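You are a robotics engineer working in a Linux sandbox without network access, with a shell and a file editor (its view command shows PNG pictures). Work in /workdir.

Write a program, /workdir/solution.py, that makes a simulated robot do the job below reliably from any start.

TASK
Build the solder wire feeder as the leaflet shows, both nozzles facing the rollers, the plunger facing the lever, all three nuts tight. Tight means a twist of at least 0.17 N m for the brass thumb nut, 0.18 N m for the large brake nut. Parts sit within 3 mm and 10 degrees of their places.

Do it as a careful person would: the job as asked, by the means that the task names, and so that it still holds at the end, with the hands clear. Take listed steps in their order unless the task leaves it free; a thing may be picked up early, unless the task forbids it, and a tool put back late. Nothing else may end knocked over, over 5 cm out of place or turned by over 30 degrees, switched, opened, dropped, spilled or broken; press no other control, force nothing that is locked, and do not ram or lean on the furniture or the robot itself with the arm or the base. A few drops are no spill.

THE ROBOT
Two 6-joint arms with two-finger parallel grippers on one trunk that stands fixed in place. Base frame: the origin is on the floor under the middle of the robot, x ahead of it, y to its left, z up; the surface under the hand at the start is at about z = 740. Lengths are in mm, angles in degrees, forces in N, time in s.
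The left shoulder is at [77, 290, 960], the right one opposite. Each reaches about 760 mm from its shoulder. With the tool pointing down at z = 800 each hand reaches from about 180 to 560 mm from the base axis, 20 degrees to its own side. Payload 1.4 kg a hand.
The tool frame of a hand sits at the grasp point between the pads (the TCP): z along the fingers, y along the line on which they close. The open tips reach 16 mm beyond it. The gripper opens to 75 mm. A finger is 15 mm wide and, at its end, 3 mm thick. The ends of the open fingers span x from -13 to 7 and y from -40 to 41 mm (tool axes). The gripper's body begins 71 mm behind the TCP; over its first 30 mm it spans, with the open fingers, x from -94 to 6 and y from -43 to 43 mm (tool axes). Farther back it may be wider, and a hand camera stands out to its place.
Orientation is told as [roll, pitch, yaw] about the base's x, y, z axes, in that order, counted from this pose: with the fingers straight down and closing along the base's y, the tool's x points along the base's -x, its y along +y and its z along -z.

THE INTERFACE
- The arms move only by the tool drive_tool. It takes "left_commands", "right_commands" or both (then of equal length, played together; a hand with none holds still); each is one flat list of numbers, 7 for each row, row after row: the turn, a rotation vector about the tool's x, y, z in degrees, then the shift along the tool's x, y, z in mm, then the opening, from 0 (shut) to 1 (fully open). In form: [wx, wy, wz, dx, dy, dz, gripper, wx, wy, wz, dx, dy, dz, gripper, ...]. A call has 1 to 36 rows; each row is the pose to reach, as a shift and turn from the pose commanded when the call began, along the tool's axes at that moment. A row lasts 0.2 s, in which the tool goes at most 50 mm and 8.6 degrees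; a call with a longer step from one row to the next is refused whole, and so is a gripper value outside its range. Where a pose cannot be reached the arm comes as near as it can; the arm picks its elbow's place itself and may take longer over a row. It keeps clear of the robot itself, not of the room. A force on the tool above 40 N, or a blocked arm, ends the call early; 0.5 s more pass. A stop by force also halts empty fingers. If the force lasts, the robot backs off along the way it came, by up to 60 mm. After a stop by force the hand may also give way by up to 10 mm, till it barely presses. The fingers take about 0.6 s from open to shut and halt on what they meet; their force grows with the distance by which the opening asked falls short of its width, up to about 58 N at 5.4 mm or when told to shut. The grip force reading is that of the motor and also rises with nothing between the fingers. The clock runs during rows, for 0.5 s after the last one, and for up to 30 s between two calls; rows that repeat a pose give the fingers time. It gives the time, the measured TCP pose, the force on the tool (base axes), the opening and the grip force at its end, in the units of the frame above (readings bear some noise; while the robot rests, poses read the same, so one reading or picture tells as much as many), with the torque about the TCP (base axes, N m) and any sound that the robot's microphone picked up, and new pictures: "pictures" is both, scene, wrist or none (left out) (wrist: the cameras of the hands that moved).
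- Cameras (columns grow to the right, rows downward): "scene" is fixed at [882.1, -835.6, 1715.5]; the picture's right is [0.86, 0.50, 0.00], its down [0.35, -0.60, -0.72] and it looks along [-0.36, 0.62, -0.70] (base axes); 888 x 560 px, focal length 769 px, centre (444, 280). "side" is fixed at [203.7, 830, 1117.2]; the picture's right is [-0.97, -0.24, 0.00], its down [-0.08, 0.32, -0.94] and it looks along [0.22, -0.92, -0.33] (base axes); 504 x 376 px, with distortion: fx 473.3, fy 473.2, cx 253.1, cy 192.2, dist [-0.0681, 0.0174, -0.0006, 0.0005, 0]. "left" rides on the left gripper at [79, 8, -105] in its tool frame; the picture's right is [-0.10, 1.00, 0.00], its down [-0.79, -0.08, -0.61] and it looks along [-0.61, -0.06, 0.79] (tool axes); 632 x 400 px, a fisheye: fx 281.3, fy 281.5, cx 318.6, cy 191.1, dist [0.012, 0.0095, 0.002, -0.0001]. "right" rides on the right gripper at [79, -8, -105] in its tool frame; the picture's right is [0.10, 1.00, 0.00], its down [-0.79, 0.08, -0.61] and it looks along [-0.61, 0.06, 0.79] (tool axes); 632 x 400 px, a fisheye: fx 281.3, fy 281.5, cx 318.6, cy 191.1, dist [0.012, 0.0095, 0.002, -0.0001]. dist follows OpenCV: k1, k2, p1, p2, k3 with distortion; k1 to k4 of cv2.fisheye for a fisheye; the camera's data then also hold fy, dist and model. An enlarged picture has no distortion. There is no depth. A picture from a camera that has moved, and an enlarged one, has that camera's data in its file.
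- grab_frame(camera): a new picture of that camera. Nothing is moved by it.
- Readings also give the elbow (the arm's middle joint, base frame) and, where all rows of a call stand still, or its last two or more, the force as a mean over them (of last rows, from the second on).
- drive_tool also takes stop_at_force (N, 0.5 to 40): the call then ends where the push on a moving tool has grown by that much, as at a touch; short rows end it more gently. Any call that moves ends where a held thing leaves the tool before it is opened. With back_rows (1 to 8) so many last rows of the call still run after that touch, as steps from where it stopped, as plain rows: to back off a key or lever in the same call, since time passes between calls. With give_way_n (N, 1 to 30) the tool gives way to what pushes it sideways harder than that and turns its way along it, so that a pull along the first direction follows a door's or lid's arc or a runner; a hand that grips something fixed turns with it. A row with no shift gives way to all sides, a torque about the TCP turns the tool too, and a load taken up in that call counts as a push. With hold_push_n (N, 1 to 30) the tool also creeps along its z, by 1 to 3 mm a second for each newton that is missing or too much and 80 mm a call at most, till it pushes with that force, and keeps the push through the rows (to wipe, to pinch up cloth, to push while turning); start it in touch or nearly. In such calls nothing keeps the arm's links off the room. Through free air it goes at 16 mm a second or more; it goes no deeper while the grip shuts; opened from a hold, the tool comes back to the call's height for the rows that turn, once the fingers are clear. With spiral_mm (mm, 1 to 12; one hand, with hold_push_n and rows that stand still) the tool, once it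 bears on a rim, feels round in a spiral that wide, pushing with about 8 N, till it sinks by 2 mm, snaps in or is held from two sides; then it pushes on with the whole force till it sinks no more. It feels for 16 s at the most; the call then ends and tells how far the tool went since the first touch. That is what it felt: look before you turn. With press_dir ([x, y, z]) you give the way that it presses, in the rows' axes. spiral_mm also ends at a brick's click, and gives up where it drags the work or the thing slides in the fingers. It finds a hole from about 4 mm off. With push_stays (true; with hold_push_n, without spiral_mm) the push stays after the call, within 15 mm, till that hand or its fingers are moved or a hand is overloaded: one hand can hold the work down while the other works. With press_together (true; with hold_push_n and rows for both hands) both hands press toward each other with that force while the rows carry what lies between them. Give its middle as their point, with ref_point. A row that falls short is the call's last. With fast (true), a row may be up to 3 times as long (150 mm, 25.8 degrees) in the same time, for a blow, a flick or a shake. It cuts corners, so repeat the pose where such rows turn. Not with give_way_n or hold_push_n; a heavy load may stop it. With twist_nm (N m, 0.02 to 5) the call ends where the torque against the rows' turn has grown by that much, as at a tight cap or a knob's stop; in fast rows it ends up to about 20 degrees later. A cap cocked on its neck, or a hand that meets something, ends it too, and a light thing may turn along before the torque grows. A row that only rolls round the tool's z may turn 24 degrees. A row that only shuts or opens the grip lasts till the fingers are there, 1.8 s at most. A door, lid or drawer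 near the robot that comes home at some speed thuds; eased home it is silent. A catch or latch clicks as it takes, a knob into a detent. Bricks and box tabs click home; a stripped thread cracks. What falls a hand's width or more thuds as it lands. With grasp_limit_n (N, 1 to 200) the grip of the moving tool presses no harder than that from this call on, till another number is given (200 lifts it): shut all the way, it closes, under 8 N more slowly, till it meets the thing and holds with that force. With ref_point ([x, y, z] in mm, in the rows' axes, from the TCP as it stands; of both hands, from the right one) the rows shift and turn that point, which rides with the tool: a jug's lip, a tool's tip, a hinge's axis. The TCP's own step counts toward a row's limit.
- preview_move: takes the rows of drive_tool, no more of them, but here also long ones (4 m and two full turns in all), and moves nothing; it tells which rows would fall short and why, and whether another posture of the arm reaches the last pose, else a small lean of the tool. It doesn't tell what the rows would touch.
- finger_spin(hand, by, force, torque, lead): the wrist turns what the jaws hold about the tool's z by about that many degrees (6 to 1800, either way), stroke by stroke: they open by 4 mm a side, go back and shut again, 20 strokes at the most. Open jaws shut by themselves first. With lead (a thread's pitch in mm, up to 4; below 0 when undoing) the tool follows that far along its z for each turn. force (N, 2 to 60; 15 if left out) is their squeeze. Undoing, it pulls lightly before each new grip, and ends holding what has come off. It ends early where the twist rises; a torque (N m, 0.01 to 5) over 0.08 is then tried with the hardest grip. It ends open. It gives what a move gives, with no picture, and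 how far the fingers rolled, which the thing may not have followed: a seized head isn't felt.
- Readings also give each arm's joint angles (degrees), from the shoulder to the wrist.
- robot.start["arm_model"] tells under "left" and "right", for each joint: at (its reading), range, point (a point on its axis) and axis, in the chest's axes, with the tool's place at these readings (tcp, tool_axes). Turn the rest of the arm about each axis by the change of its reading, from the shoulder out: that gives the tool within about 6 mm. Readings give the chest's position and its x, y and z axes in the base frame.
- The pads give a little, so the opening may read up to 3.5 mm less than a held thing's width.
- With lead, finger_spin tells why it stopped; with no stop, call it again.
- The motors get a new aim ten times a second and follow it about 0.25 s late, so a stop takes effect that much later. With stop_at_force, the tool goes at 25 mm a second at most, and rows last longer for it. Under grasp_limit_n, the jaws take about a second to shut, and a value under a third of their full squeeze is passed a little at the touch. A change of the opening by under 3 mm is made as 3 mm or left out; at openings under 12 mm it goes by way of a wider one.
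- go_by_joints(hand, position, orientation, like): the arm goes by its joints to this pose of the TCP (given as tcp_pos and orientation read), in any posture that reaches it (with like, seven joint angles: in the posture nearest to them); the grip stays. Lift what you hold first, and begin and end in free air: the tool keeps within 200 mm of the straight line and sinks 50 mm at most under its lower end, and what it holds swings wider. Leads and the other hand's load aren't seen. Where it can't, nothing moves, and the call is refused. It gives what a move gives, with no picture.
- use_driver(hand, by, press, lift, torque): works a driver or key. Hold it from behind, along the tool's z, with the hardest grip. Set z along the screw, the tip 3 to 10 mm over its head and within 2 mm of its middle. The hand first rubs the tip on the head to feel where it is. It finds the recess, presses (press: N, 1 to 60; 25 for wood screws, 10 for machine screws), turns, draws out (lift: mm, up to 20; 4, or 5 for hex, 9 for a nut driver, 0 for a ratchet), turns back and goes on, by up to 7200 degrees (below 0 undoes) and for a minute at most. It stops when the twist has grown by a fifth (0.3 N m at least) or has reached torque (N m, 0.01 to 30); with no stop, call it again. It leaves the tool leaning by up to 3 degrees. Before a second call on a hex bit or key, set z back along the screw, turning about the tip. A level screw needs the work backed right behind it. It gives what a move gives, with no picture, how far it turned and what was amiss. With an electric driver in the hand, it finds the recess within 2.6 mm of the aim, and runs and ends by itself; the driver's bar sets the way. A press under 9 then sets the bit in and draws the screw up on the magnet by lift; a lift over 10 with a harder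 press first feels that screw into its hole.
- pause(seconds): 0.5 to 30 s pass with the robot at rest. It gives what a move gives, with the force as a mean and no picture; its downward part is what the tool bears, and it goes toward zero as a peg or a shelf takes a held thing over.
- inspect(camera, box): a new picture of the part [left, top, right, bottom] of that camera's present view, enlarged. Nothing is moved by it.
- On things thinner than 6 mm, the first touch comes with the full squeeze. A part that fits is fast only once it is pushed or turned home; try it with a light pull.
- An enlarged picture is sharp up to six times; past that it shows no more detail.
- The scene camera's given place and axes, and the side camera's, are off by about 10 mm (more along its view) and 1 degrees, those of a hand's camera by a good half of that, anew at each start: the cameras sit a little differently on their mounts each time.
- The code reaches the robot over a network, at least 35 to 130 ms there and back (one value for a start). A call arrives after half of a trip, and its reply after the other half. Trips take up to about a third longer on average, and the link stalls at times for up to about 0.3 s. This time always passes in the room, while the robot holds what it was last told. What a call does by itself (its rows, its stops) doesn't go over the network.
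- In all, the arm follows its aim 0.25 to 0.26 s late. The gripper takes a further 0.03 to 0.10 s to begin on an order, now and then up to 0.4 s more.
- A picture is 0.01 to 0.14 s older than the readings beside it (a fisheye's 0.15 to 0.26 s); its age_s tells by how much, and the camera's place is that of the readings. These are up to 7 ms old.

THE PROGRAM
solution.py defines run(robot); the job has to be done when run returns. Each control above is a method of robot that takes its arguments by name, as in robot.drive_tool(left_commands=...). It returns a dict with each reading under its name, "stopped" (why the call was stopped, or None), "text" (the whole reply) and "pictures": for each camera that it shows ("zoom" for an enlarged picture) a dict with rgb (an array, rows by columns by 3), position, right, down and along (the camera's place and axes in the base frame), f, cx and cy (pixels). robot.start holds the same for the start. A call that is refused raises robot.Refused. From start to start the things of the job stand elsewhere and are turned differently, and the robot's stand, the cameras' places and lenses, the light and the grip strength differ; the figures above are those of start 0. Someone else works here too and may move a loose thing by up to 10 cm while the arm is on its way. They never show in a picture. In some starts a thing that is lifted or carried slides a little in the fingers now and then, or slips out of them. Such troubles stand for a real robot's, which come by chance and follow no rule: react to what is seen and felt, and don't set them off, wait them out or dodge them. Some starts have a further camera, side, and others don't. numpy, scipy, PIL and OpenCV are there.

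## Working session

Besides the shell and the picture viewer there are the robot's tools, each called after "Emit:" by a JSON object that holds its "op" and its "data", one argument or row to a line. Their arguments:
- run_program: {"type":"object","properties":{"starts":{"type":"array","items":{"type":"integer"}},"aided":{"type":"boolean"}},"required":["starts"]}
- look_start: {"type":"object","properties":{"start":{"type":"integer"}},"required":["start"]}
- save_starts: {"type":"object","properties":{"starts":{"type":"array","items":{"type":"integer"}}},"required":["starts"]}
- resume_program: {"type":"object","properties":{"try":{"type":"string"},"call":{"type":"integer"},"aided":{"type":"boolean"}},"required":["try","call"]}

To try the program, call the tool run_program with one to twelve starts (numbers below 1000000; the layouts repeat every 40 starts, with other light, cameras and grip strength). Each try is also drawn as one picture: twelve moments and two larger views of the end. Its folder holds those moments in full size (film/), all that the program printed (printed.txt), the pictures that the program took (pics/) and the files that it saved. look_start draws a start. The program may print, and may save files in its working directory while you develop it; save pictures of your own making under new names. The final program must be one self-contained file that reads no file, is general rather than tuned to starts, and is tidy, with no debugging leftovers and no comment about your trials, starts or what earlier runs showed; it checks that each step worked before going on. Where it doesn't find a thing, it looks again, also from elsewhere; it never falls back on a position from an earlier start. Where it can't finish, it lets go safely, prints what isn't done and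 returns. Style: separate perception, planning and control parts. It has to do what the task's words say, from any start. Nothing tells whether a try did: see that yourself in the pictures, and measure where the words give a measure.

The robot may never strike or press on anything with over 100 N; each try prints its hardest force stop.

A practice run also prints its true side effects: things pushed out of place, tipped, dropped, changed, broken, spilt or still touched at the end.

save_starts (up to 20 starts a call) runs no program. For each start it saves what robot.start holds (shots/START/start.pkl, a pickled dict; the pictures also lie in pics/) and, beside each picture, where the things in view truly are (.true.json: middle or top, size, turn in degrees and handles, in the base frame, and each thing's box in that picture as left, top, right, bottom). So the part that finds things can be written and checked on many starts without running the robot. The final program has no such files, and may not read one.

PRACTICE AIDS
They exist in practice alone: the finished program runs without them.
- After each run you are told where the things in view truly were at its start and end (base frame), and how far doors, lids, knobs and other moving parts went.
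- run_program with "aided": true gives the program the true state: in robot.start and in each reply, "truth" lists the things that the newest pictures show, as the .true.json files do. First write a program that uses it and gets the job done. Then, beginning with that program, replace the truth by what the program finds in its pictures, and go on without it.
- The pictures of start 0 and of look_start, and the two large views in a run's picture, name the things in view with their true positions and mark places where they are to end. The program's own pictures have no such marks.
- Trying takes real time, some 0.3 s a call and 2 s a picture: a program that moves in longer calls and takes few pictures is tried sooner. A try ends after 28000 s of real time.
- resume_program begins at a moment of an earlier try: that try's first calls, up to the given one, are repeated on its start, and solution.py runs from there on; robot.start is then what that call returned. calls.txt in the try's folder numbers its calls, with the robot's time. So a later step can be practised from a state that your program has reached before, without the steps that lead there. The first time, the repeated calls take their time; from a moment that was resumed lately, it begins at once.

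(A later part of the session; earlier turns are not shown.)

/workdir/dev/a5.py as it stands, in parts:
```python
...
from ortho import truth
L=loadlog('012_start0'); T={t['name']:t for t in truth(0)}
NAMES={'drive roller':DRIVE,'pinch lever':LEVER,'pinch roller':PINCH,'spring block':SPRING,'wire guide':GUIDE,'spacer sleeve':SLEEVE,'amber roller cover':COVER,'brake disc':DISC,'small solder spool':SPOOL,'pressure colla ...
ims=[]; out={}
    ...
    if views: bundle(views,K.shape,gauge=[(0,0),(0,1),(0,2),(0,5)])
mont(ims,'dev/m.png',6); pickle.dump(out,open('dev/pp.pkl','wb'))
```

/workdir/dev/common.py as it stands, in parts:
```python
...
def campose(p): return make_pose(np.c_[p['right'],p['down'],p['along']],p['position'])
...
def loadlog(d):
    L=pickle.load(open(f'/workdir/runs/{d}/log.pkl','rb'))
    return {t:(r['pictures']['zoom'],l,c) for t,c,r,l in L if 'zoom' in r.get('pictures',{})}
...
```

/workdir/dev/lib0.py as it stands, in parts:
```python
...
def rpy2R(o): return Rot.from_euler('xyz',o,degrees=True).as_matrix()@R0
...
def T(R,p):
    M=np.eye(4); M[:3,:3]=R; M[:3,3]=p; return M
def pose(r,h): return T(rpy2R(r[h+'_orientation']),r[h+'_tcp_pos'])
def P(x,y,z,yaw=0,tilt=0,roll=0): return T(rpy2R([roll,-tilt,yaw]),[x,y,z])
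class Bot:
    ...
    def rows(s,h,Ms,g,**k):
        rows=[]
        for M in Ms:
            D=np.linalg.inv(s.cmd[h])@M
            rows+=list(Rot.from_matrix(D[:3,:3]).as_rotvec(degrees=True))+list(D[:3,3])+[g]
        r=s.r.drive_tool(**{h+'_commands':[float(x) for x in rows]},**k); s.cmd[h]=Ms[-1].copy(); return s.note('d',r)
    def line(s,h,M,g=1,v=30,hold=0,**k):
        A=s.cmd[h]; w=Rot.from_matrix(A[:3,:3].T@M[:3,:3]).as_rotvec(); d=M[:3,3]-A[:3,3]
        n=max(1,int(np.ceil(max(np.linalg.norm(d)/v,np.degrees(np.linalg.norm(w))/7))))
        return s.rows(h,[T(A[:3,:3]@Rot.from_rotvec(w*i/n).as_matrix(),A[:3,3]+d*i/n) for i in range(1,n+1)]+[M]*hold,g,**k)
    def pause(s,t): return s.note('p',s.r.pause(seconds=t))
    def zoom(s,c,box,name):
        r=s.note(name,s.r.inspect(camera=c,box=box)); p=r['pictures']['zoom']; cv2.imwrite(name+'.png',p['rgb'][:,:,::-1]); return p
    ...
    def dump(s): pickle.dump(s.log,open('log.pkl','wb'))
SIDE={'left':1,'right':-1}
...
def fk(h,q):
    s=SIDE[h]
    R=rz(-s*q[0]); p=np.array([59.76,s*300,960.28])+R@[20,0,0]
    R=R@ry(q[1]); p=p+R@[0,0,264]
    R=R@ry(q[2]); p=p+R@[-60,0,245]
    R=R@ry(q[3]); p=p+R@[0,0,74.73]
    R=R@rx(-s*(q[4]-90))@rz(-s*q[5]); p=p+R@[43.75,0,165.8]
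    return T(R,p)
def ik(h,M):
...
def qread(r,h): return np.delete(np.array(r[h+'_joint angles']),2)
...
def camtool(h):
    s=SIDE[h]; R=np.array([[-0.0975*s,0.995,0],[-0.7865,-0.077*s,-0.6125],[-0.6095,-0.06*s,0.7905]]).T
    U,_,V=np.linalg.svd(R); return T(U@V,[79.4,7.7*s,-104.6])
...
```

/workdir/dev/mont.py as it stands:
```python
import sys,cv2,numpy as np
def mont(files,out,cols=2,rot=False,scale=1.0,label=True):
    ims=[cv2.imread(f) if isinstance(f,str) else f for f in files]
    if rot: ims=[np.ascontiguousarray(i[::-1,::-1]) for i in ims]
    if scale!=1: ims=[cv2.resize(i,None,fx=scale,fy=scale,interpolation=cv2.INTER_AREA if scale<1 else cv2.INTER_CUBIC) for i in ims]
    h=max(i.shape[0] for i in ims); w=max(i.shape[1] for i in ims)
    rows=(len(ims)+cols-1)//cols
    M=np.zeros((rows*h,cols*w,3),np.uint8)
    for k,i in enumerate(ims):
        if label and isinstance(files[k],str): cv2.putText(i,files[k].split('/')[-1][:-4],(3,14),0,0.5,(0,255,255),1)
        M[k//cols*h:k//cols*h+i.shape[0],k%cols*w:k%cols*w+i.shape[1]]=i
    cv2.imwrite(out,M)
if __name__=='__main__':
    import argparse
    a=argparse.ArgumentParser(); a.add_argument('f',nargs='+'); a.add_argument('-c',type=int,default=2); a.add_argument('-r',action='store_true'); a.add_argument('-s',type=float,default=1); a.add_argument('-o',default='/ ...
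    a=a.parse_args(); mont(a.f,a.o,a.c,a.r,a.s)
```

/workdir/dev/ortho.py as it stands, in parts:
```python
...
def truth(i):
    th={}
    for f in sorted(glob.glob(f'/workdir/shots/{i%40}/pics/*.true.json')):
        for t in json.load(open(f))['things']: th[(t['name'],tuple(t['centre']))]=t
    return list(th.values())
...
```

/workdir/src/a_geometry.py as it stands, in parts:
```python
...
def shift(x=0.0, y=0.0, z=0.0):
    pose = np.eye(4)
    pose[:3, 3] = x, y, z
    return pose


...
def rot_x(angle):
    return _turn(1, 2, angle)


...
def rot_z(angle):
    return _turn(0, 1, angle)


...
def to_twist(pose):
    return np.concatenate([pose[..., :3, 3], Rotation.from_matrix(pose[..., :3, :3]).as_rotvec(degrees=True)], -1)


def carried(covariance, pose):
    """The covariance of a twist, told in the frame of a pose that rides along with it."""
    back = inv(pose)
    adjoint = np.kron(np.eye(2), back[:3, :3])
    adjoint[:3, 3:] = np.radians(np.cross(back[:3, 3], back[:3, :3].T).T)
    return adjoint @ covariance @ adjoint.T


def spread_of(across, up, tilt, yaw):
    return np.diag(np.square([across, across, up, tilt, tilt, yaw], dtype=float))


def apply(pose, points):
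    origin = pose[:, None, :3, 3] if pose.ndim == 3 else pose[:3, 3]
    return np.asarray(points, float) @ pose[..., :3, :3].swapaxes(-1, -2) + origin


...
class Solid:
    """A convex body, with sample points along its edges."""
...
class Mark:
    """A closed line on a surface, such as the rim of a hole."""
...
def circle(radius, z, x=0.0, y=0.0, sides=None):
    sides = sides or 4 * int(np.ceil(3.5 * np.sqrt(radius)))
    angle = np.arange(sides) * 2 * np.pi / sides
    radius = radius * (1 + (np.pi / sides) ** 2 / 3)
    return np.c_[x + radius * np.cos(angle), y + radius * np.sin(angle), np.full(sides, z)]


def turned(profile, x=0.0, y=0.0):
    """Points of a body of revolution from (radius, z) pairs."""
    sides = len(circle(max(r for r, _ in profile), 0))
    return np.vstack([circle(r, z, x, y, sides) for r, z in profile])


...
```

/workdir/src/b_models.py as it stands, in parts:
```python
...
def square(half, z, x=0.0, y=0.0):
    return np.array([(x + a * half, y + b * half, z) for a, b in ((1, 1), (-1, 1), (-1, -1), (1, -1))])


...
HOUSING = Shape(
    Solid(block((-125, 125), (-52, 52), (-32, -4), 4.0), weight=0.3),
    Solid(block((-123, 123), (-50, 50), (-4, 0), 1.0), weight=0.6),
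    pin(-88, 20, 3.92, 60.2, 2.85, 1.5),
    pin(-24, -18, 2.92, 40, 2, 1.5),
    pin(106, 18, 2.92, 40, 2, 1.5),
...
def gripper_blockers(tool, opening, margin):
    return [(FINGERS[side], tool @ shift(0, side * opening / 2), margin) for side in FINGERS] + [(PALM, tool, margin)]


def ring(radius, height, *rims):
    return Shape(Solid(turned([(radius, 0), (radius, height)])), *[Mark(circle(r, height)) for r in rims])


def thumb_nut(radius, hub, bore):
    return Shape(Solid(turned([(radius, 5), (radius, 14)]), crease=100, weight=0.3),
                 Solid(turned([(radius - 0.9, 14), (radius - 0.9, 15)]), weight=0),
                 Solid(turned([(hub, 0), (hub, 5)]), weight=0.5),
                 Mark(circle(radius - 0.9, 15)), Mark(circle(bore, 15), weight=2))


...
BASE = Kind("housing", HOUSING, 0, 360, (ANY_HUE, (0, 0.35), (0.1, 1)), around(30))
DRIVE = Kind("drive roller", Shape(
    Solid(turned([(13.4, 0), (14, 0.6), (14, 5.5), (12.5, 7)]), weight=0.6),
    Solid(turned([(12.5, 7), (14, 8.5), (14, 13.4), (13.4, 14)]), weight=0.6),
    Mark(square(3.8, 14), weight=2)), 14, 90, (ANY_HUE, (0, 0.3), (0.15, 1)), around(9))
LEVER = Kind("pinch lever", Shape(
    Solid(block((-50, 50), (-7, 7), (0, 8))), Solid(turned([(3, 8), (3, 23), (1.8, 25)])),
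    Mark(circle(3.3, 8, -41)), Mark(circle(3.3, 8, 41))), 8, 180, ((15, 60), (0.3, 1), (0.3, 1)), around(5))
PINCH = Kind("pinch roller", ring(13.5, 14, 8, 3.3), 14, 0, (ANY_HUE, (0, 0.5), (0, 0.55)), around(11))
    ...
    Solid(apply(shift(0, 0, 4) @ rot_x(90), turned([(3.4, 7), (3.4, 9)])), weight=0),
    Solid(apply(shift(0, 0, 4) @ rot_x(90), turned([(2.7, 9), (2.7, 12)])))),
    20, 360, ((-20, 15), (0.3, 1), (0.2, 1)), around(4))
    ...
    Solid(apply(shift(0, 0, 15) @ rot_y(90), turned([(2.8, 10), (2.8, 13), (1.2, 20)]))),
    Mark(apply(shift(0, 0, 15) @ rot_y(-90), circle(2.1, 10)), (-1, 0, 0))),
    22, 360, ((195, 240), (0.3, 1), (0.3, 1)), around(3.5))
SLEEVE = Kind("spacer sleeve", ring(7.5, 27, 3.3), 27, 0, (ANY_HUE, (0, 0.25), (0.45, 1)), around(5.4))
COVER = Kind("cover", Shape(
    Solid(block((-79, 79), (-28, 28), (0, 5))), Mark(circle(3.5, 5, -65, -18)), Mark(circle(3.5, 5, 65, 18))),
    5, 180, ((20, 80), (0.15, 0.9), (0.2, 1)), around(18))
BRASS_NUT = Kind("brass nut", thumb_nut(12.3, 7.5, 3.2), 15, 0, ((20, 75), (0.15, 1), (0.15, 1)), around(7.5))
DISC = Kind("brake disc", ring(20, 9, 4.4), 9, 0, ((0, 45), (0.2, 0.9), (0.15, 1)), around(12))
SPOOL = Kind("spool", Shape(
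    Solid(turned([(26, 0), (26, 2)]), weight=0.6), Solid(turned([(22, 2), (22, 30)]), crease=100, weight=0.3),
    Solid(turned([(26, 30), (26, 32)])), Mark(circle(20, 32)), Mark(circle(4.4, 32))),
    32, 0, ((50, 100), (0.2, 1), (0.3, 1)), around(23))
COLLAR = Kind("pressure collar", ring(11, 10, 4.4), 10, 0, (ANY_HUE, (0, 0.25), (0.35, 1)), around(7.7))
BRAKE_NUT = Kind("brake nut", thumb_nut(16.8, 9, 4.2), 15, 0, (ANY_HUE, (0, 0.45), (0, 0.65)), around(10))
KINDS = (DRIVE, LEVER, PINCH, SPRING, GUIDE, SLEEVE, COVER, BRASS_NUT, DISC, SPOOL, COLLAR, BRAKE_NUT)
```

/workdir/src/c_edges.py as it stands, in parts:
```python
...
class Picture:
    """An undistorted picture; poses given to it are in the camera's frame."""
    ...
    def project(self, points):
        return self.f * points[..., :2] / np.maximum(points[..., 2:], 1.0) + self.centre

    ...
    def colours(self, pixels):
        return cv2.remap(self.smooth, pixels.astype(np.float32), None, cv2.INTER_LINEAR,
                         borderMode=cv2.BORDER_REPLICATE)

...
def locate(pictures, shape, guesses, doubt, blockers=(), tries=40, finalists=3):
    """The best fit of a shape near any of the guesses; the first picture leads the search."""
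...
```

View /workdir/dev/m.png

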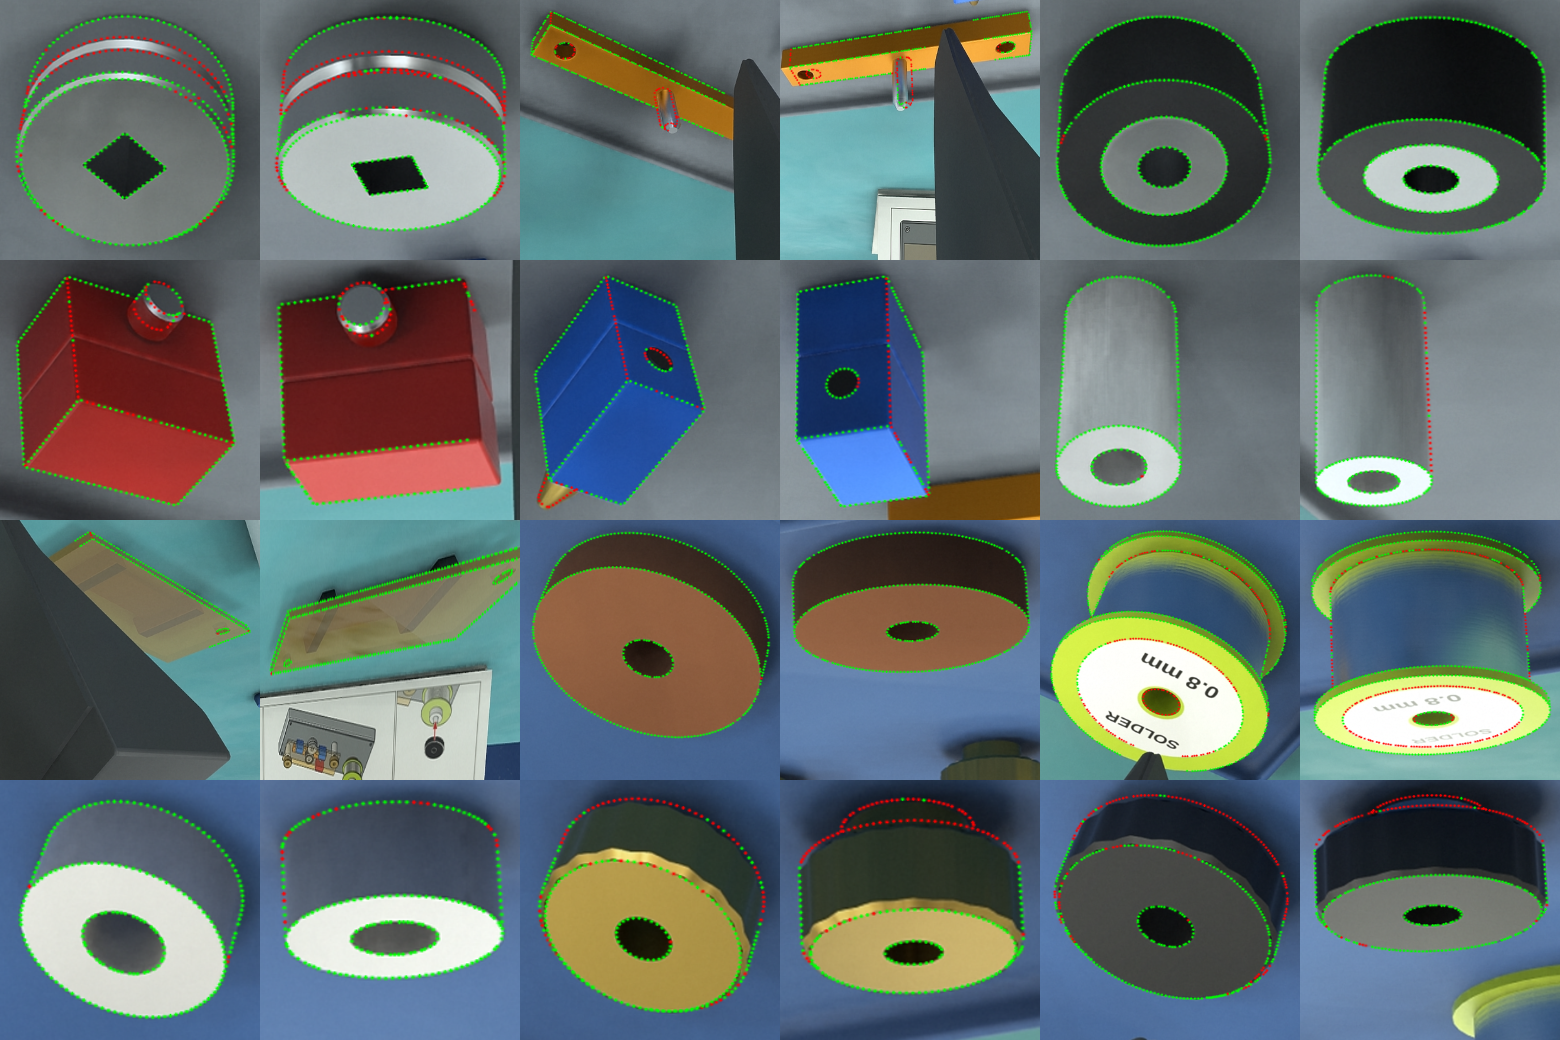

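```bash
cd /workdir && cat > dev/a6.py <<'EOF'
from common import *
L=loadlog('012_start0'); P=pickle.load(open('dev/pp.pkl','rb'))
def ortho(n,k,xs,ys,z,s=10,M=np.eye(4)):
    pic=Picture(L[n.replace(' ','_')+str(k)][0]); X,Y=np.meshgrid(np.arange(*xs,1/s),np.arange(ys[1],ys[0],-1/s))
    im=pic.colours(pic.project(apply(P[n,k]@M,np.dstack([X,Y,X*0+z]))))[:,:,::-1]; im=(255*(im/255)**.7).astype(np.uint8).copy()
    for x in range(xs[0],xs[1]): cv2.line(im,(int((x-xs[0])*s),0),(int((x-xs[0])*s),12 if x%10==0 else 8 if x%5==0 else 4),(0,0,255))
    for y in range(ys[0],ys[1]): cv2.line(im,(0,int((ys[1]-y)*s)),(12 if y%10==0 else 8 if y%5==0 else 4,int((ys[1]-y)*s)),(0,0,255))
    return im
a=np.vstack([ortho('pinch lever',k,(-55,55),(-9,9),8) for k in (0,2,3)]+[np.hstack([ortho('drive roller',3,(-18,18),(-8,22),0,12,rot_z(0)@rot_x(90)),ortho('pinch lever',3,(-10,10),(0,30),0,12,rot_x(90)),ortho('amber roller cover',2,(50,85),(3,33),5,12),np.zeros((360,8,3),np.uint8)])])
cv2.imwrite('dev/m.png',a)
EOF
python3 dev/a6.py
```

```text
(no output)
```

View /workdir/dev/m.png

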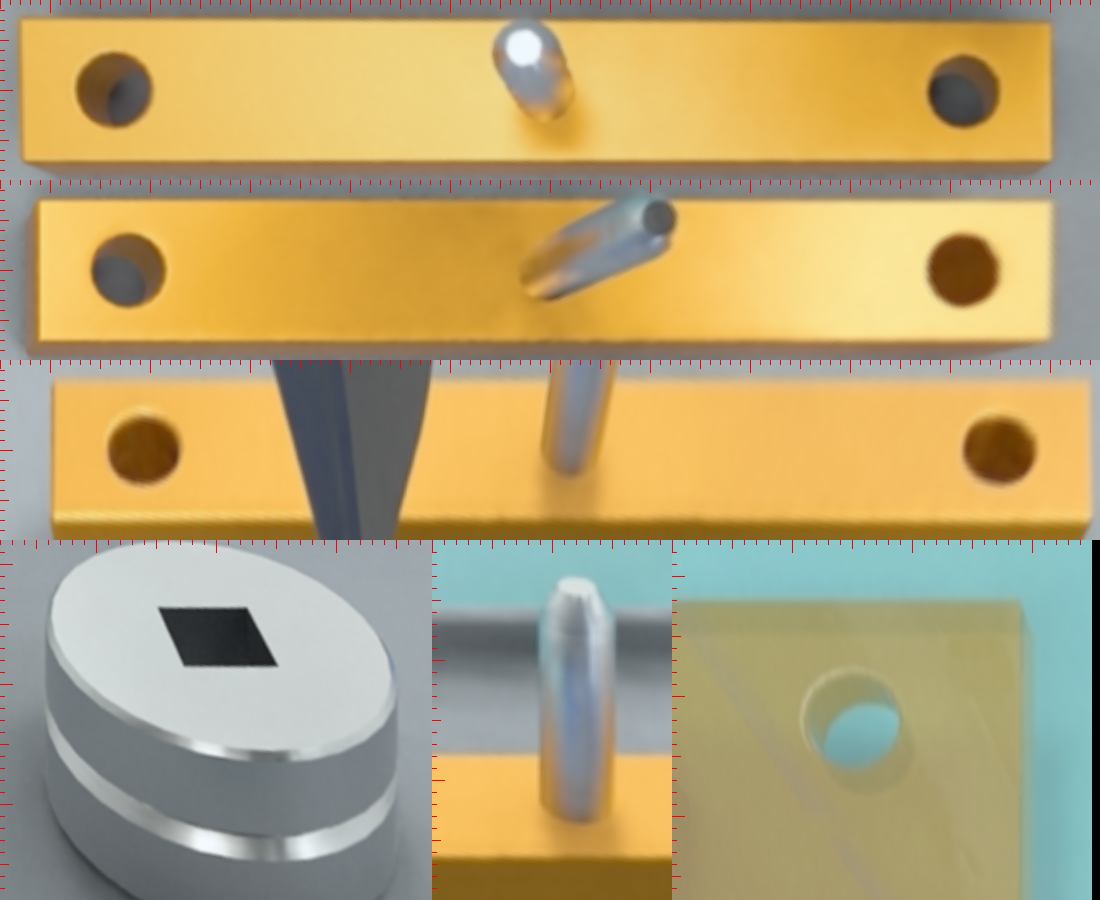

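```bash
cd /workdir && python3 - <<'EOF'
s=open('/workdir/src/b_models.py').read()
for a,b in [("(-50, 50), (-7, 7), (0, 8))), Solid(turned([(3, 8), (3, 23), (1.8, 25)]))","(-50, 50), (-6.75, 6.75), (0, 8))), Solid(turned([(3, 8), (3, 22), (1.7, 25)]))"),
("Mark(circle(3.3, 8, -41)), Mark(circle(3.3, 8, 41))","Mark(circle(3.6, 8, -41)), Mark(circle(3.6, 8, 41))"),
("[(13.4, 0), (14, 0.6), (14, 5.5), (12.5, 7)]","[(13.4, 0), (14, 0.6), (14, 5.8), (12.8, 7)]"),("[(12.5, 7), (14, 8.5)","[(12.8, 7), (14, 8.2)"),("square(3.8, 14)","square(3.85, 14)"),
("ring(7.5, 27, 3.3)","ring(7.5, 27, 3.4)"),("ring(20, 9, 4.4)","ring(20, 9, 4.5)"),("ring(11, 10, 4.4)","ring(11, 10, 4.5)"),
("Mark(circle(20, 32)), Mark(circle(4.4, 32))","Mark(circle(20, 32.35)), Mark(circle(4.75, 32))"),
("circle(3.5, 5, -65, -18)), Mark(circle(3.5, 5","circle(4, 5, -65, -18)), Mark(circle(4, 5"),
("[(radius, 5), (radius, 14)]","[(radius, 5.9), (radius, 14)]"),("(hub, 5)","(hub, 5.9)"),("radius - 0.9","radius - 0.8"),("thumb_nut(12.3, 7.5, 3.2)","thumb_nut(12.2, 7, 3.3)"),("thumb_nut(16.8, 9, 4.2)","thumb_nut(16.7, 8.3, 4.3)"),
("[(2.7, 9), (2.7, 12)]","[(3, 9), (3, 11.5), (2.5, 12)]"),("circle(2.1, 10)","circle(2.1, 10.2)")]:
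    assert a in s,a; s=s.replace(a,b)
open('/workdir/src/b_models.py','w').write(s)
EOF
python3 dev/a5.py drive lever nut cover| grep -v ^piece; cd runs/010_start0; python3 ../../dev/mont.py o75.png o37.png o15.png o0.png g0.png g1.png -c 3 -r -s .8
```

```text
drive roller 0 0.84 304 [-3.91  2.85  6.64  3.05  1.97 -0.43] 0.26
drive roller 1 0.91 364 [-5.68  3.1   9.76  2.7   2.52  0.11] 0.2
drive roller 2 0.83 321 [-4.98 -0.9   9.33  2.45  1.45 -0.35] 0.22
drive roller 3 0.81 343 [-6.96 -2.16 13.26  2.56  1.7   0.64] 0.19
0 [0. 0.] [14.01 14.01] 0.0 7.0 | [ 0.    0.   -0.    0.47 -0.37  0.  ] 463 0.87
1 [0. 0.] [14.01 14.01] 7.0 14.0 | [-0.   -0.01  0.01  0.13 -0.45 -0.13] 1045 0.86
2 [0. 0.] [3.85 3.85] 14.0 14.0 | [-0.    0.    0.02  0.   -0.14 -0.14] 160 1.0
pinch lever 0 0.94 375 [ 1.68  2.08  6.45  1.94  1.32 -0.61] 0.19
pinch lever 1 0.94 291 [-0.63  5.27  9.47  4.91  1.86 -0.18] 0.16
pinch lever 2 0.93 358 [ 0.52  0.04  9.63  2.16  1.5  -0.35] 0.19
pinch lever 3 0.89 307 [-2.42  1.18 13.99  4.25  0.89 -0.08] 0.23
0 [0. 0.] [50.    6.75] 0.0 8.0 | [ 0.    0.   -0.    0.08  0.32 -0.  ] 1484 0.97
1 [0. 0.] [3.01 3.01] 8.0 25.0 | [-0.02 -0.09  0.01 -0.22  0.3   0.46] 261 0.82
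2 [-41.  -0.] [3.59 3.59] 8.0 8.0 | [-0.18 -0.05  0.04  0.    0.2   0.2 ] 112 0.91
3 [41. -0.] [3.59 3.59] 8.0 8.0 | [ 0.18 -0.02 -0.07  0.    0.08  0.08] 122 1.0
amber roller cover 0 0.98 374 [-2.33 23.38 32.76  5.24  2.55  0.46] 0.23
amber roller cover 1 0.98 169 [-7.07  4.23 20.34  2.54  3.06  0.91] 0.23
amber roller cover 2 0.99 284 [-1.88  1.98 17.55  3.11  1.92  0.09] 0.25
amber roller cover 3 0.99 340 [-5.71 -2.63 21.31  2.63  1.99  1.04] 0.2
0 [0. 0.] [79. 28.] 0.0 5.0 | [-0.    0.    0.    0.11  0.13  0.  ] 1616 0.99
1 [-65. -18.] [3.99 3.99] 5.0 5.0 | [ 0.2  -0.18 -0.12  0.   -0.17 -0.17] 48 0.9
2 [65. 18.] [3.99 3.99] 5.0 5.0 | [-0.14  0.15 -0.05  0.   -0.22 -0.22] 82 0.96
brass thumb nut 0 0.9 187 [-2.93  2.7  -0.6   1.12  1.19  0.15] 0.19
brass thumb nut 1 0.9 179 [-4.03  0.53 -0.57  0.71  1.   -0.47] 0.2
brass thumb nut 2 0.91 188 [-5.36  4.81 -2.08  0.91  1.38 -0.22] 0.24
brass thumb nut 3 0.91 177 [-5.18  1.5  -2.03  0.54  0.85 -0.71] 0.24
0 [0. 0.] [12.21 12.21] 5.9 14.0 | [ 0.    0.    0.   -0.19  0.1  -0.  ] 430 0.67
2 [0. 0.] [7.01 7.01] 0.0 5.9 | [-0.03  0.01 -0.06  0.    0.27  0.  ] 48 0.83
3 [0. 0.] [11.39 11.39] 15.0 15.0 | [-0.03 -0.03 -0.14  0.    0.02  0.02] 383 0.96
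4 [ 0. -0.] [3.27 3.27] 15.0 15.0 | [-0.02 -0.   -0.03  0.    0.02  0.02] 112 1.0
large brake nut 0 0.86 290 [-3.48  0.53 -1.6   0.44  1.38  1.06] 0.22
large brake nut 1 0.81 243 [-1.04 -1.47 -0.9   0.45  0.96 -0.1 ] 0.2
large brake nut 2 0.89 258 [-4.61  1.77 -1.74  0.44  1.42 -0.27] 0.2
large brake nut 3 0.87 199 [-3.44 -0.93 -1.28  0.16  0.92 -0.26] 0.25
0 [0. 0.] [16.72 16.72] 5.9 14.0 | [-0.    0.    0.   -0.05 -0.04 -0.  ] 638 0.61
2 [0. 0.] [8.31 8.31] 0.0 5.9 | [-0.03 -0.08 -0.26  0.    0.17  0.  ] 40 0.82
3 [0. 0.] [15.9 15.9] 15.0 15.0 | [ 0.01  0.03 -0.12  0.    0.02  0.02] 659 0.85
4 [0. 0.] [4.29 4.29] 15.0 15.0 | [ 0.02  0.04 -0.02  0.    0.02  0.02] 238 1.0
```

View /workdir/dev/m.png

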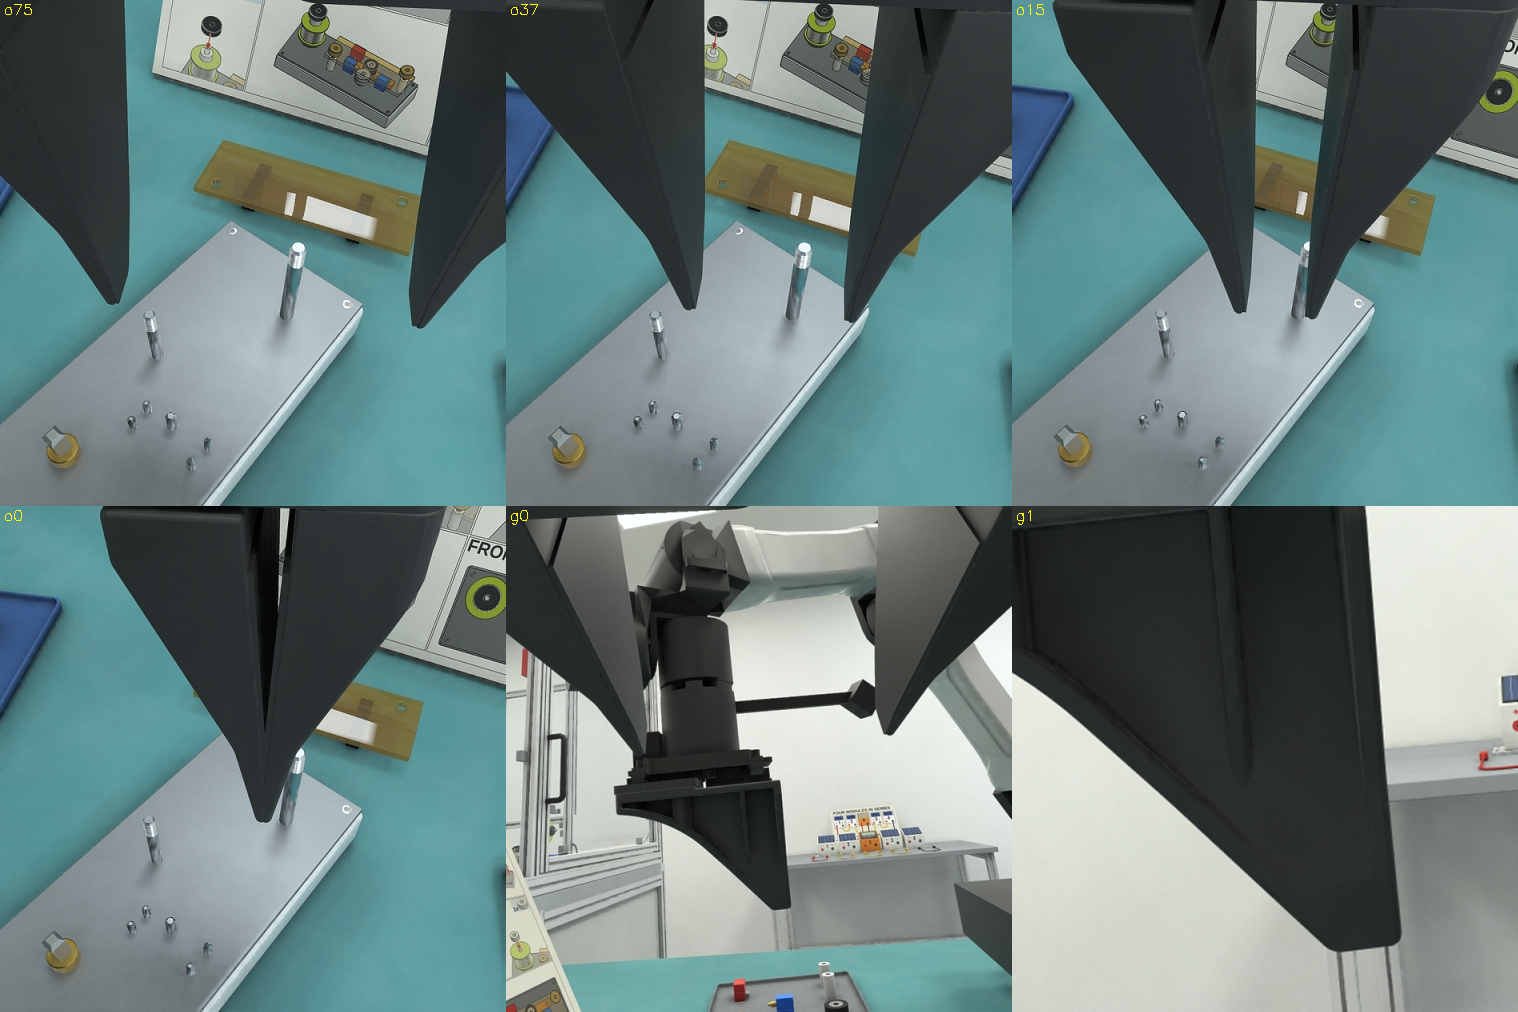

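```bash
cd /workdir && sed -i 's/(-50, 50), (-6.75, 6.75), (0, 8))), Solid(turned(\[(3, 8), (3, 22), (1.7, 25)\]))/(-50, 50), (-6.8, 6.8), (0.15, 8))), Solid(turned([(3, 8), (3, 22), (1.5, 25.2)]))/; s/(14, 5.8), (12.8, 7)/(14, 6), (13, 7)/; s/(12.8, 7), (14, 8.2), (14, 13.4), (13.4, 14)/(13, 7), (14, 8), (14, 13.5), (13.5, 14)/; s/(13.4, 0), (14, 0.6)/(13.5, 0), (14, 0.5)/; s/radius - 0.8/radius - 0.9/g' src/b_models.py && python3 dev/a5.py drive lever | grep -v ^piece; cat > solution.py <<'EOF'
import sys; sys.path.insert(0,'/workdir/dev')
from lib0 import *
LO=np.array([-148,-88,25,-85,5,-115]); HI=np.array([173,118,170,85,175,115])
def run(robot):
    b=Bot(robot); D={t['name']:t for t in robot.start['truth']}; rng=np.random.default_rng(1)
    try:
        for h in ('left','right'): b.line(h,P(290,300*SIDE[h],1030,tilt=15))
        D.update({t['name']:t for t in robot.grab_frame(camera='scene')['truth']})
        X=np.array(D['feeder housing']['centre'])
        for h in ('left','right'):
            s=SIDE[h]; home=b.cmd[h].copy()
            for g in (1,.5,.15,0):
                b.rows(h,[home]*5,g); b.zoom(h,[190,135,450,395],f'{h}_f{int(g*100)}')
            c=np.mean([D[n]['centre'] for n in (('brake disc','small solder spool','pressure collar','brass thumb nut') if s>0 else ('pinch lever','spacer sleeve')) if n in D],0)
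            az=np.degrees(np.arctan2(c[1]-300*s,c[0]-60)); C=camtool(h); d=C[:3,:3]@[0,-np.sin(.33),np.cos(.33)]
            R=rpy2R([0,-10,az]); b.line(h,T(R,c-R@(C[:3,3]+d*380))); b.pause(1); b.zoom(h,[178,0,458,230],h+'_tray')
            az=np.degrees(np.arctan2(X[1]-300*s,X[0]-60)); k=0
            while k<18:
                R=rpy2R([0,-rng.uniform(0,40),az+rng.uniform(-105,105)]); M=T(R,X+np.r_[rng.uniform(-40,40,2),0]-R@(C[:3,3]+d*rng.uniform(220,320))); q=ik(h,M)
                if M[2,3]<875 or (q<LO).any() or (q>HI).any() or M[0,3]>500 or M[0,3]<200: continue
                k+=1; q0=ik(h,b.cmd[h]); n=int(abs(q-q0).sum()/7)+2
                Ms=[fk(h,q0+(q-q0)*i/n) for i in range(1,n+1)]
                for i in range(0,n,36): b.rows(h,Ms[i:i+36],1)
                b.pause(1); b.zoom(h,[148,0,488,250],f'{h}_h{k:02d}')
            q0=ik(h,b.cmd[h]); q=ik(h,home); b.rows(h,[fk(h,q0+(q-q0)*i/36) for i in range(1,37)],1)
    finally: b.dump()
EOF
```

```text
drive roller 0 0.85 312 [-3.9   2.93  6.12  2.67  2.06 -0.51] 0.33
drive roller 1 0.92 372 [-5.86  3.28  9.43  2.58  2.48  0.17] 0.27
drive roller 2 0.89 353 [-4.73 -0.71  8.93  2.4   1.65 -0.33] 0.27
drive roller 3 0.92 401 [-6.8  -1.54 12.88  2.5   1.73  0.59] 0.28
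0 [0. 0.] [14.01 14.01] 0.0 7.0 | [-0.   -0.   -0.   -0.02 -0.02 -0.  ] 467 0.87
1 [0. 0.] [14.01 14.01] 7.0 14.0 | [0.   0.   0.02 0.01 0.02 0.06] 1040 0.84
2 [0. 0.] [3.85 3.85] 14.0 14.0 | [-0.    0.01  0.02  0.    0.09  0.09] 160 1.0
pinch lever 0 0.97 385 [ 1.56  2.3   5.54  1.72  1.32 -0.6 ] 0.28
pinch lever 1 0.94 290 [-0.63  5.17  9.5   4.35  1.9  -0.14] 0.25
pinch lever 2 0.94 362 [ 0.61  0.13  9.32  2.12  1.27 -0.42] 0.26
pinch lever 3 0.98 343 [-2.62  0.25 14.44  3.73  1.21  0.55] 0.27
0 [0. 0.] [50.   6.8] 0.15 8.0 | [-0.    0.   -0.    0.03  0.22 -0.  ] 1483 0.98
1 [0. 0.] [3.01 3.01] 8.0 25.2 | [ 0.05 -0.06  0.01  0.02  0.28  0.17] 254 0.85
2 [-41.  -0.] [3.59 3.59] 8.0 8.0 | [-0.12 -0.05  0.04  0.    0.19  0.19] 113 0.87
3 [41. -0.] [3.59 3.59] 8.0 8.0 | [ 0.2  -0.02 -0.08  0.    0.07  0.07] 119 1.0
```

Emit:
{"op": "run_program", "data": {
  "starts": [0,1,2,3],
  "aided": true
}}

```text
start 0: the program ran to its end; ended at 300 s after 140 calls; force stops 0; side effects: none; picture: runs/013_start0/film.png
truly, at the start (base frame, mm): feeder housing middle [373.0, -12.0, 787.0], turned 158.0 degrees; drive roller middle [333.0, -257.0, 751.0], turned -82.0 degrees; pinch lever middle [452.0, -276.0, 756.0], turned -82.0 degrees; pinch roller middle [341.0, -316.0, 751.0], turned -82.0 degrees; spring block middle [465.0, -390.0, 754.0], turned -82.0 degrees; wire guide middle [396.0, -253.0, 755.0], turned 8.0 degrees; wire guide middle [405.0, -322.0, 755.0], turned 8.0 degrees; spacer sleeve middle [349.0, -375.0, 757.0], turned -82.0 degrees; spacer sleeve middle [355.0, -420.0, 757.0], turned -82.0 degrees; amber roller cover middle [564.0, -52.0, 754.0], turned -94.0 degrees; brake disc middle [450.0, 274.0, 748.0], turned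 -81.0 degrees; small solder spool middle [538.0, 357.0, 760.0], turned -81.0 degrees; pressure collar middle [461.0, 205.0, 749.0], turned -81.0 degrees; brass thumb nut middle [551.0, 275.0, 751.0], turned 99.0 degrees; brass thumb nut middle [561.0, 216.0, 751.0], turned 99.0 degrees; large brake nut middle [439.0, 343.0, 751.0], turned 99.0 degrees
truly, at the end (base frame, mm): feeder housing middle [373.0, -12.0, 787.0], turned 158.0 degrees; drive roller middle [333.0, -257.0, 751.0], turned -82.0 degrees; pinch lever middle [452.0, -276.0, 756.0], turned -82.0 degrees; pinch roller middle [341.0, -316.0, 751.0], turned -82.0 degrees; spring block middle [465.0, -390.0, 754.0], turned -82.0 degrees; wire guide middle [396.0, -253.0, 755.0], turned 8.0 degrees; wire guide middle [405.0, -322.0, 755.0], turned 8.0 degrees; spacer sleeve middle [349.0, -375.0, 757.0], turned -82.0 degrees; spacer sleeve middle [355.0, -420.0, 757.0], turned -82.0 degrees; amber roller cover middle [564.0, -52.0, 754.0], turned -94.0 degrees; brake disc middle [450.0, 274.0, 748.0], turned -81.0 degrees; small solder spool middle [538.0, 357.0, 760.0], turned -81.0 degrees; pressure collar middle [461.0, 205.0, 749.0], turned -81.0 degrees; brass thumb nut middle [551.0, 275.0, 751.0], turned 99.0 degrees; brass thumb nut middle [561.0, 216.0, 751.0], turned 99.0 degrees; large brake nut middle [439.0, 343.0, 751.0], turned 99.0 degrees

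start 1: the program ran to its end; ended at 297 s after 138 calls; force stops 0; side effects: none; picture: runs/013_start1/film.png
truly, at the start (base frame, mm): feeder housing middle [343.0, 85.0, 787.0], turned 169.0 degrees; drive roller middle [410.0, -190.0, 751.0], turned -60.0 degrees; pinch lever middle [528.0, -162.0, 756.0], turned -60.0 degrees; pinch roller middle [440.0, -242.0, 751.0], turned -60.0 degrees; spring block middle [584.0, -263.0, 754.0], turned -60.0 degrees; wire guide middle [468.0, -163.0, 755.0], turned 30.0 degrees; wire guide middle [502.0, -223.0, 755.0], turned 30.0 degrees; spacer sleeve middle [470.0, -294.0, 757.0], turned -60.0 degrees; spacer sleeve middle [493.0, -333.0, 757.0], turned -60.0 degrees; amber roller cover middle [595.0, 35.0, 754.0], turned -113.0 degrees; brake disc middle [499.0, 365.0, 748.0], turned -96.0 degrees; small solder spool middle [605.0, 423.0, 760.0], turned -96.0 degrees; pressure collar middle [491.0, 295.0, 749.0], turned -96.0 degrees; brass thumb nut middle [597.0, 340.0, 751.0], turned 84.0 degrees; brass thumb nut middle [590.0, 280.0, 751.0], turned 84.0 degrees; large brake nut middle [506.0, 435.0, 751.0], turned 84.0 degrees
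truly, at the end (base frame, mm): feeder housing middle [343.0, 85.0, 787.0], turned 169.0 degrees; drive roller middle [410.0, -190.0, 751.0], turned -60.0 degrees; pinch lever middle [528.0, -162.0, 756.0], turned -60.0 degrees; pinch roller middle [440.0, -242.0, 751.0], turned -60.0 degrees; spring block middle [584.0, -263.0, 754.0], turned -60.0 degrees; wire guide middle [468.0, -163.0, 755.0], turned 30.0 degrees; wire guide middle [502.0, -223.0, 755.0], turned 30.0 degrees; spacer sleeve middle [470.0, -294.0, 757.0], turned -60.0 degrees; spacer sleeve middle [493.0, -333.0, 757.0], turned -60.0 degrees; amber roller cover middle [595.0, 35.0, 754.0], turned -113.0 degrees; brake disc middle [499.0, 365.0, 748.0], turned -96.0 degrees; small solder spool middle [605.0, 423.0, 760.0], turned -96.0 degrees; pressure collar middle [491.0, 295.0, 749.0], turned -96.0 degrees; brass thumb nut middle [597.0, 340.0, 751.0], turned 84.0 degrees; brass thumb nut middle [590.0, 280.0, 751.0], turned 84.0 degrees; large brake nut middle [506.0, 435.0, 751.0], turned 84.0 degrees

start 2: the program ran to its end; ended at 282 s after 136 calls; force stops 0; side effects: none; picture: runs/013_start2/film.png
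truly, at the start (base frame, mm): feeder housing middle [506.0, -28.0, 787.0], turned 67.0 degrees; drive roller middle [424.0, -256.0, 751.0], turned -107.0 degrees; pinch lever middle [525.0, -323.0, 756.0], turned -107.0 degrees; pinch roller middle [407.0, -313.0, 751.0], turned -107.0 degrees; spring block middle [488.0, -433.0, 754.0], turned -107.0 degrees; wire guide middle [483.0, -279.0, 755.0], turned -17.0 degrees; wire guide middle [462.0, -346.0, 755.0], turned -17.0 degrees; spacer sleeve middle [389.0, -370.0, 757.0], turned -107.0 degrees; spacer sleeve middle [376.0, -413.0, 757.0], turned -107.0 degrees; amber roller cover middle [671.0, -69.0, 754.0], turned -85.0 degrees; brake disc middle [517.0, 322.0, 748.0], turned -92.0 degrees; small solder spool middle [620.0, 386.0, 760.0], turned -92.0 degrees; pressure collar middle [514.0, 252.0, 749.0], turned -92.0 degrees; brass thumb nut middle [616.0, 303.0, 751.0], turned 88.0 degrees; brass thumb nut middle [614.0, 243.0, 751.0], turned 88.0 degrees; large brake nut middle [520.0, 392.0, 751.0], turned 88.0 degrees
truly, at the end (base frame, mm): feeder housing middle [506.0, -28.0, 787.0], turned 67.0 degrees; drive roller middle [424.0, -256.0, 751.0], turned -107.0 degrees; pinch lever middle [525.0, -323.0, 756.0], turned -107.0 degrees; pinch roller middle [407.0, -313.0, 751.0], turned -107.0 degrees; spring block middle [488.0, -433.0, 754.0], turned -107.0 degrees; wire guide middle [483.0, -279.0, 755.0], turned -17.0 degrees; wire guide middle [462.0, -346.0, 755.0], turned -17.0 degrees; spacer sleeve middle [389.0, -370.0, 757.0], turned -107.0 degrees; spacer sleeve middle [376.0, -413.0, 757.0], turned -107.0 degrees; amber roller cover middle [671.0, -69.0, 754.0], turned -85.0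 degrees; brake disc middle [517.0, 322.0, 748.0], turned -92.0 degrees; small solder spool middle [620.0, 386.0, 760.0], turned -92.0 degrees; pressure collar middle [514.0, 252.0, 749.0], turned -92.0 degrees; brass thumb nut middle [616.0, 303.0, 751.0], turned 88.0 degrees; brass thumb nut middle [614.0, 243.0, 751.0], turned 88.0 degrees; large brake nut middle [520.0, 392.0, 751.0], turned 88.0 degrees

start 3: the program ran to its end; ended at 297 s after 138 calls; force stops 0; side effects: none; picture: runs/013_start3/film.png
truly, at the start (base frame, mm): feeder housing middle [451.0, 15.0, 787.0], turned 109.0 degrees; drive roller middle [380.0, -234.0, 751.0], turned -77.0 degrees; pinch lever middle [501.0, -242.0, 756.0], turned -77.0 degrees; pinch roller middle [394.0, -293.0, 751.0], turned -77.0 degrees; spring block middle [525.0, -355.0, 754.0], turned -77.0 degrees; wire guide middle [443.0, -225.0, 755.0], turned 13.0 degrees; wire guide middle [459.0, -293.0, 755.0], turned 13.0 degrees; spacer sleeve middle [408.0, -351.0, 757.0], turned -77.0 degrees; spacer sleeve middle [418.0, -395.0, 757.0], turned -77.0 degrees; amber roller cover middle [625.0, -51.0, 754.0], turned -92.0 degrees; brake disc middle [505.0, 397.0, 748.0], turned -115.0 degrees; small solder spool middle [624.0, 416.0, 760.0], turned -115.0 degrees; pressure collar middle [475.0, 333.0, 749.0], turned -115.0 degrees; brass thumb nut middle [589.0, 340.0, 751.0], turned 65.0 degrees; brass thumb nut middle [563.0, 286.0, 751.0], turned 65.0 degrees; large brake nut middle [535.0, 460.0, 751.0], turned 65.0 degrees
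truly, at the end (base frame, mm): feeder housing middle [451.0, 15.0, 787.0], turned 109.0 degrees; drive roller middle [380.0, -234.0, 751.0], turned -77.0 degrees; pinch lever middle [501.0, -242.0, 756.0], turned -77.0 degrees; pinch roller middle [394.0, -293.0, 751.0], turned -77.0 degrees; spring block middle [525.0, -355.0, 754.0], turned -77.0 degrees; wire guide middle [443.0, -225.0, 755.0], turned 13.0 degrees; wire guide middle [459.0, -293.0, 755.0], turned 13.0 degrees; spacer sleeve middle [408.0, -351.0, 757.0], turned -77.0 degrees; spacer sleeve middle [418.0, -395.0, 757.0], turned -77.0 degrees; amber roller cover middle [625.0, -51.0, 754.0], turned -92.0 degrees; brake disc middle [505.0, 397.0, 748.0], turned -115.0 degrees; small solder spool middle [624.0, 416.0, 760.0], turned -115.0 degrees; pressure collar middle [475.0, 333.0, 749.0], turned -115.0 degrees; brass thumb nut middle [589.0, 340.0, 751.0], turned 65.0 degrees; brass thumb nut middle [563.0, 286.0, 751.0], turned 65.0 degrees; large brake nut middle [535.0, 460.0, 751.0], turned 65.0 degrees
```

```bash
cd /workdir && sed -i 's/(-50, 50), (-6.8, 6.8), (0.15, 8)/(-49.85, 49.85), (-6.8, 6.8), (0.2, 7.85)/' src/b_models.py && cat > dev/a7.py <<'EOF'
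from common import *
from ortho import truth
out={}
for st in range(4):
    L=loadlog(f'013_start{st}'); t=[t for t in truth(st) if 'housing' in t['name']][0]; W=shift(*t['centre'][:2],774)@rot_z(t['yaw'])
    for h in('left','right'):
        prev=lib0.qread(L[h+'_tray'][1],h); S=[]
        for k in range(1,19):
            p,l,c=L[f'{h}_h{k:02d}']; pic=Picture(p); C=campose(p); G=inv(C)@W; q=lib0.qread(l,h)
            bl=gripper_blockers(inv(C)@lib0.pose(l,h),75,6)
            t0=time.time(); F=locate([pic],HOUSING,[G],carried(spread_of(6,6,2.5,2.5),G)+spread_of(2,.5,.1,2),bl,200)
            out[st,h,k]=dict(q=q,dq=q-prev,F=F.pose,cov=F.covariance,sup=F.support,mount=inv(lib0.pose(l,h))@C,W=W,cmd=lib0.ik(h,c[h]),tool=lib0.pose(l,h),chest=(l['chest position'],l['chest axes'])); prev=q; S.append(F.support)
        print(st,h,np.array(S),round(time.time()-t0,2),l['chest position'],to_twist(inv(lib0.fk(h,q))@lib0.pose(l,h)),to_twist(inv(lib0.camtool(h))@out[st,h,k]['mount']))
pickle.dump(out,open('dev/cal.pkl','wb'))
EOF
python3 dev/a7.py
```

```text
0 left [0.89 0.9  0.9  0.89 0.88 0.87 0.92 0.88 0.92 0.87 0.87 0.89 0.89 0.91 0.9  0.88 0.92 0.93] 0.29 [-0.1, -0.0, 959.9] [ 0.11  0.26 -0.07 -0.02  0.05 -0.06] [-0.38 -0.68 -0.33 -0.01 -0.03 -0.  ]
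0 right [0.83 0.9  0.86 0.79 0.82 0.9  0.88 0.9  0.92 0.8  0.91 0.89 0.92 0.92 0.91 0.92 0.9  0.82] 0.41 [-0.1, -0.0, 959.9] [ 0.23 -0.2  -0.14  0.05 -0.02  0.03] [-0.74  1.11 -0.03  0.05  0.04 -0.  ]
1 left [0.89 0.87 0.89 0.89 0.91 0.88 0.85 0.88 0.92 0.88 0.84 0.87 0.91 0.83 0.8  0.91 0.89 0.9 ] 0.23 [-0.1, 0.1, 959.9] [ 0.29 -0.23  0.29  0.04  0.05 -0.03] [ 0.27 -0.43 -0.44 -0.02  0.05  0.01]
1 right [0.44 0.4  0.8  0.41 0.79 0.8  0.76 0.28 0.28 0.28 0.81 0.3  0.47 0.83 0.36 0.38 0.84 0.79] 0.33 [-0.1, 0.1, 959.9] [ 0.52  0.08  0.07 -0.04  0.01 -0.03] [-0.17 -0.25 -0.54  0.11 -0.02  0.03]
2 left [0.91 0.91 0.94 0.92 0.93 0.93 0.91 0.91 0.95 0.94 0.92 0.89 0.93 0.92 0.93 0.93 0.91 0.93] 0.37 [-0.1, 0.0, 960.0] [ 0.13  0.03  0.43 -0.05  0.01 -0.01] [-0.24  0.05  0.42  0.04  0.01 -0.  ]
2 right [0.88 0.85 0.86 0.9  0.95 0.82 0.95 0.9  0.91 0.91 0.92 0.93 0.9  0.92 0.91 0.91 0.85 0.79] 0.29 [-0.1, 0.0, 960.0] [ 0.08  0.46  0.29 -0.07  0.04  0.04] [ 0.6   0.27 -0.02 -0.05 -0.01  0.02]
3 left [0.89 0.88 0.9  0.8  0.79 0.86 0.89 0.53 0.88 0.85 0.87 0.83 0.9  0.83 0.87 0.84 0.78 0.87] 0.34 [0.0, -0.1, 960.0] [-0.02  0.51  0.13 -0.02  0.01 -0.05] [ 0.59 -0.38 -0.19  0.01  0.06 -0.04]
3 right [0.88 0.9  0.91 0.91 0.91 0.93 0.89 0.91 0.92 0.91 0.91 0.9  0.86 0.9  0.9  0.91 0.89 0.91] 0.29 [0.0, -0.1, 960.0] [-0.13  0.06  0.06  0.09 -0.02  0.04] [-0.89  0.67 -0.14  0.08  0.12 -0.02]
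```

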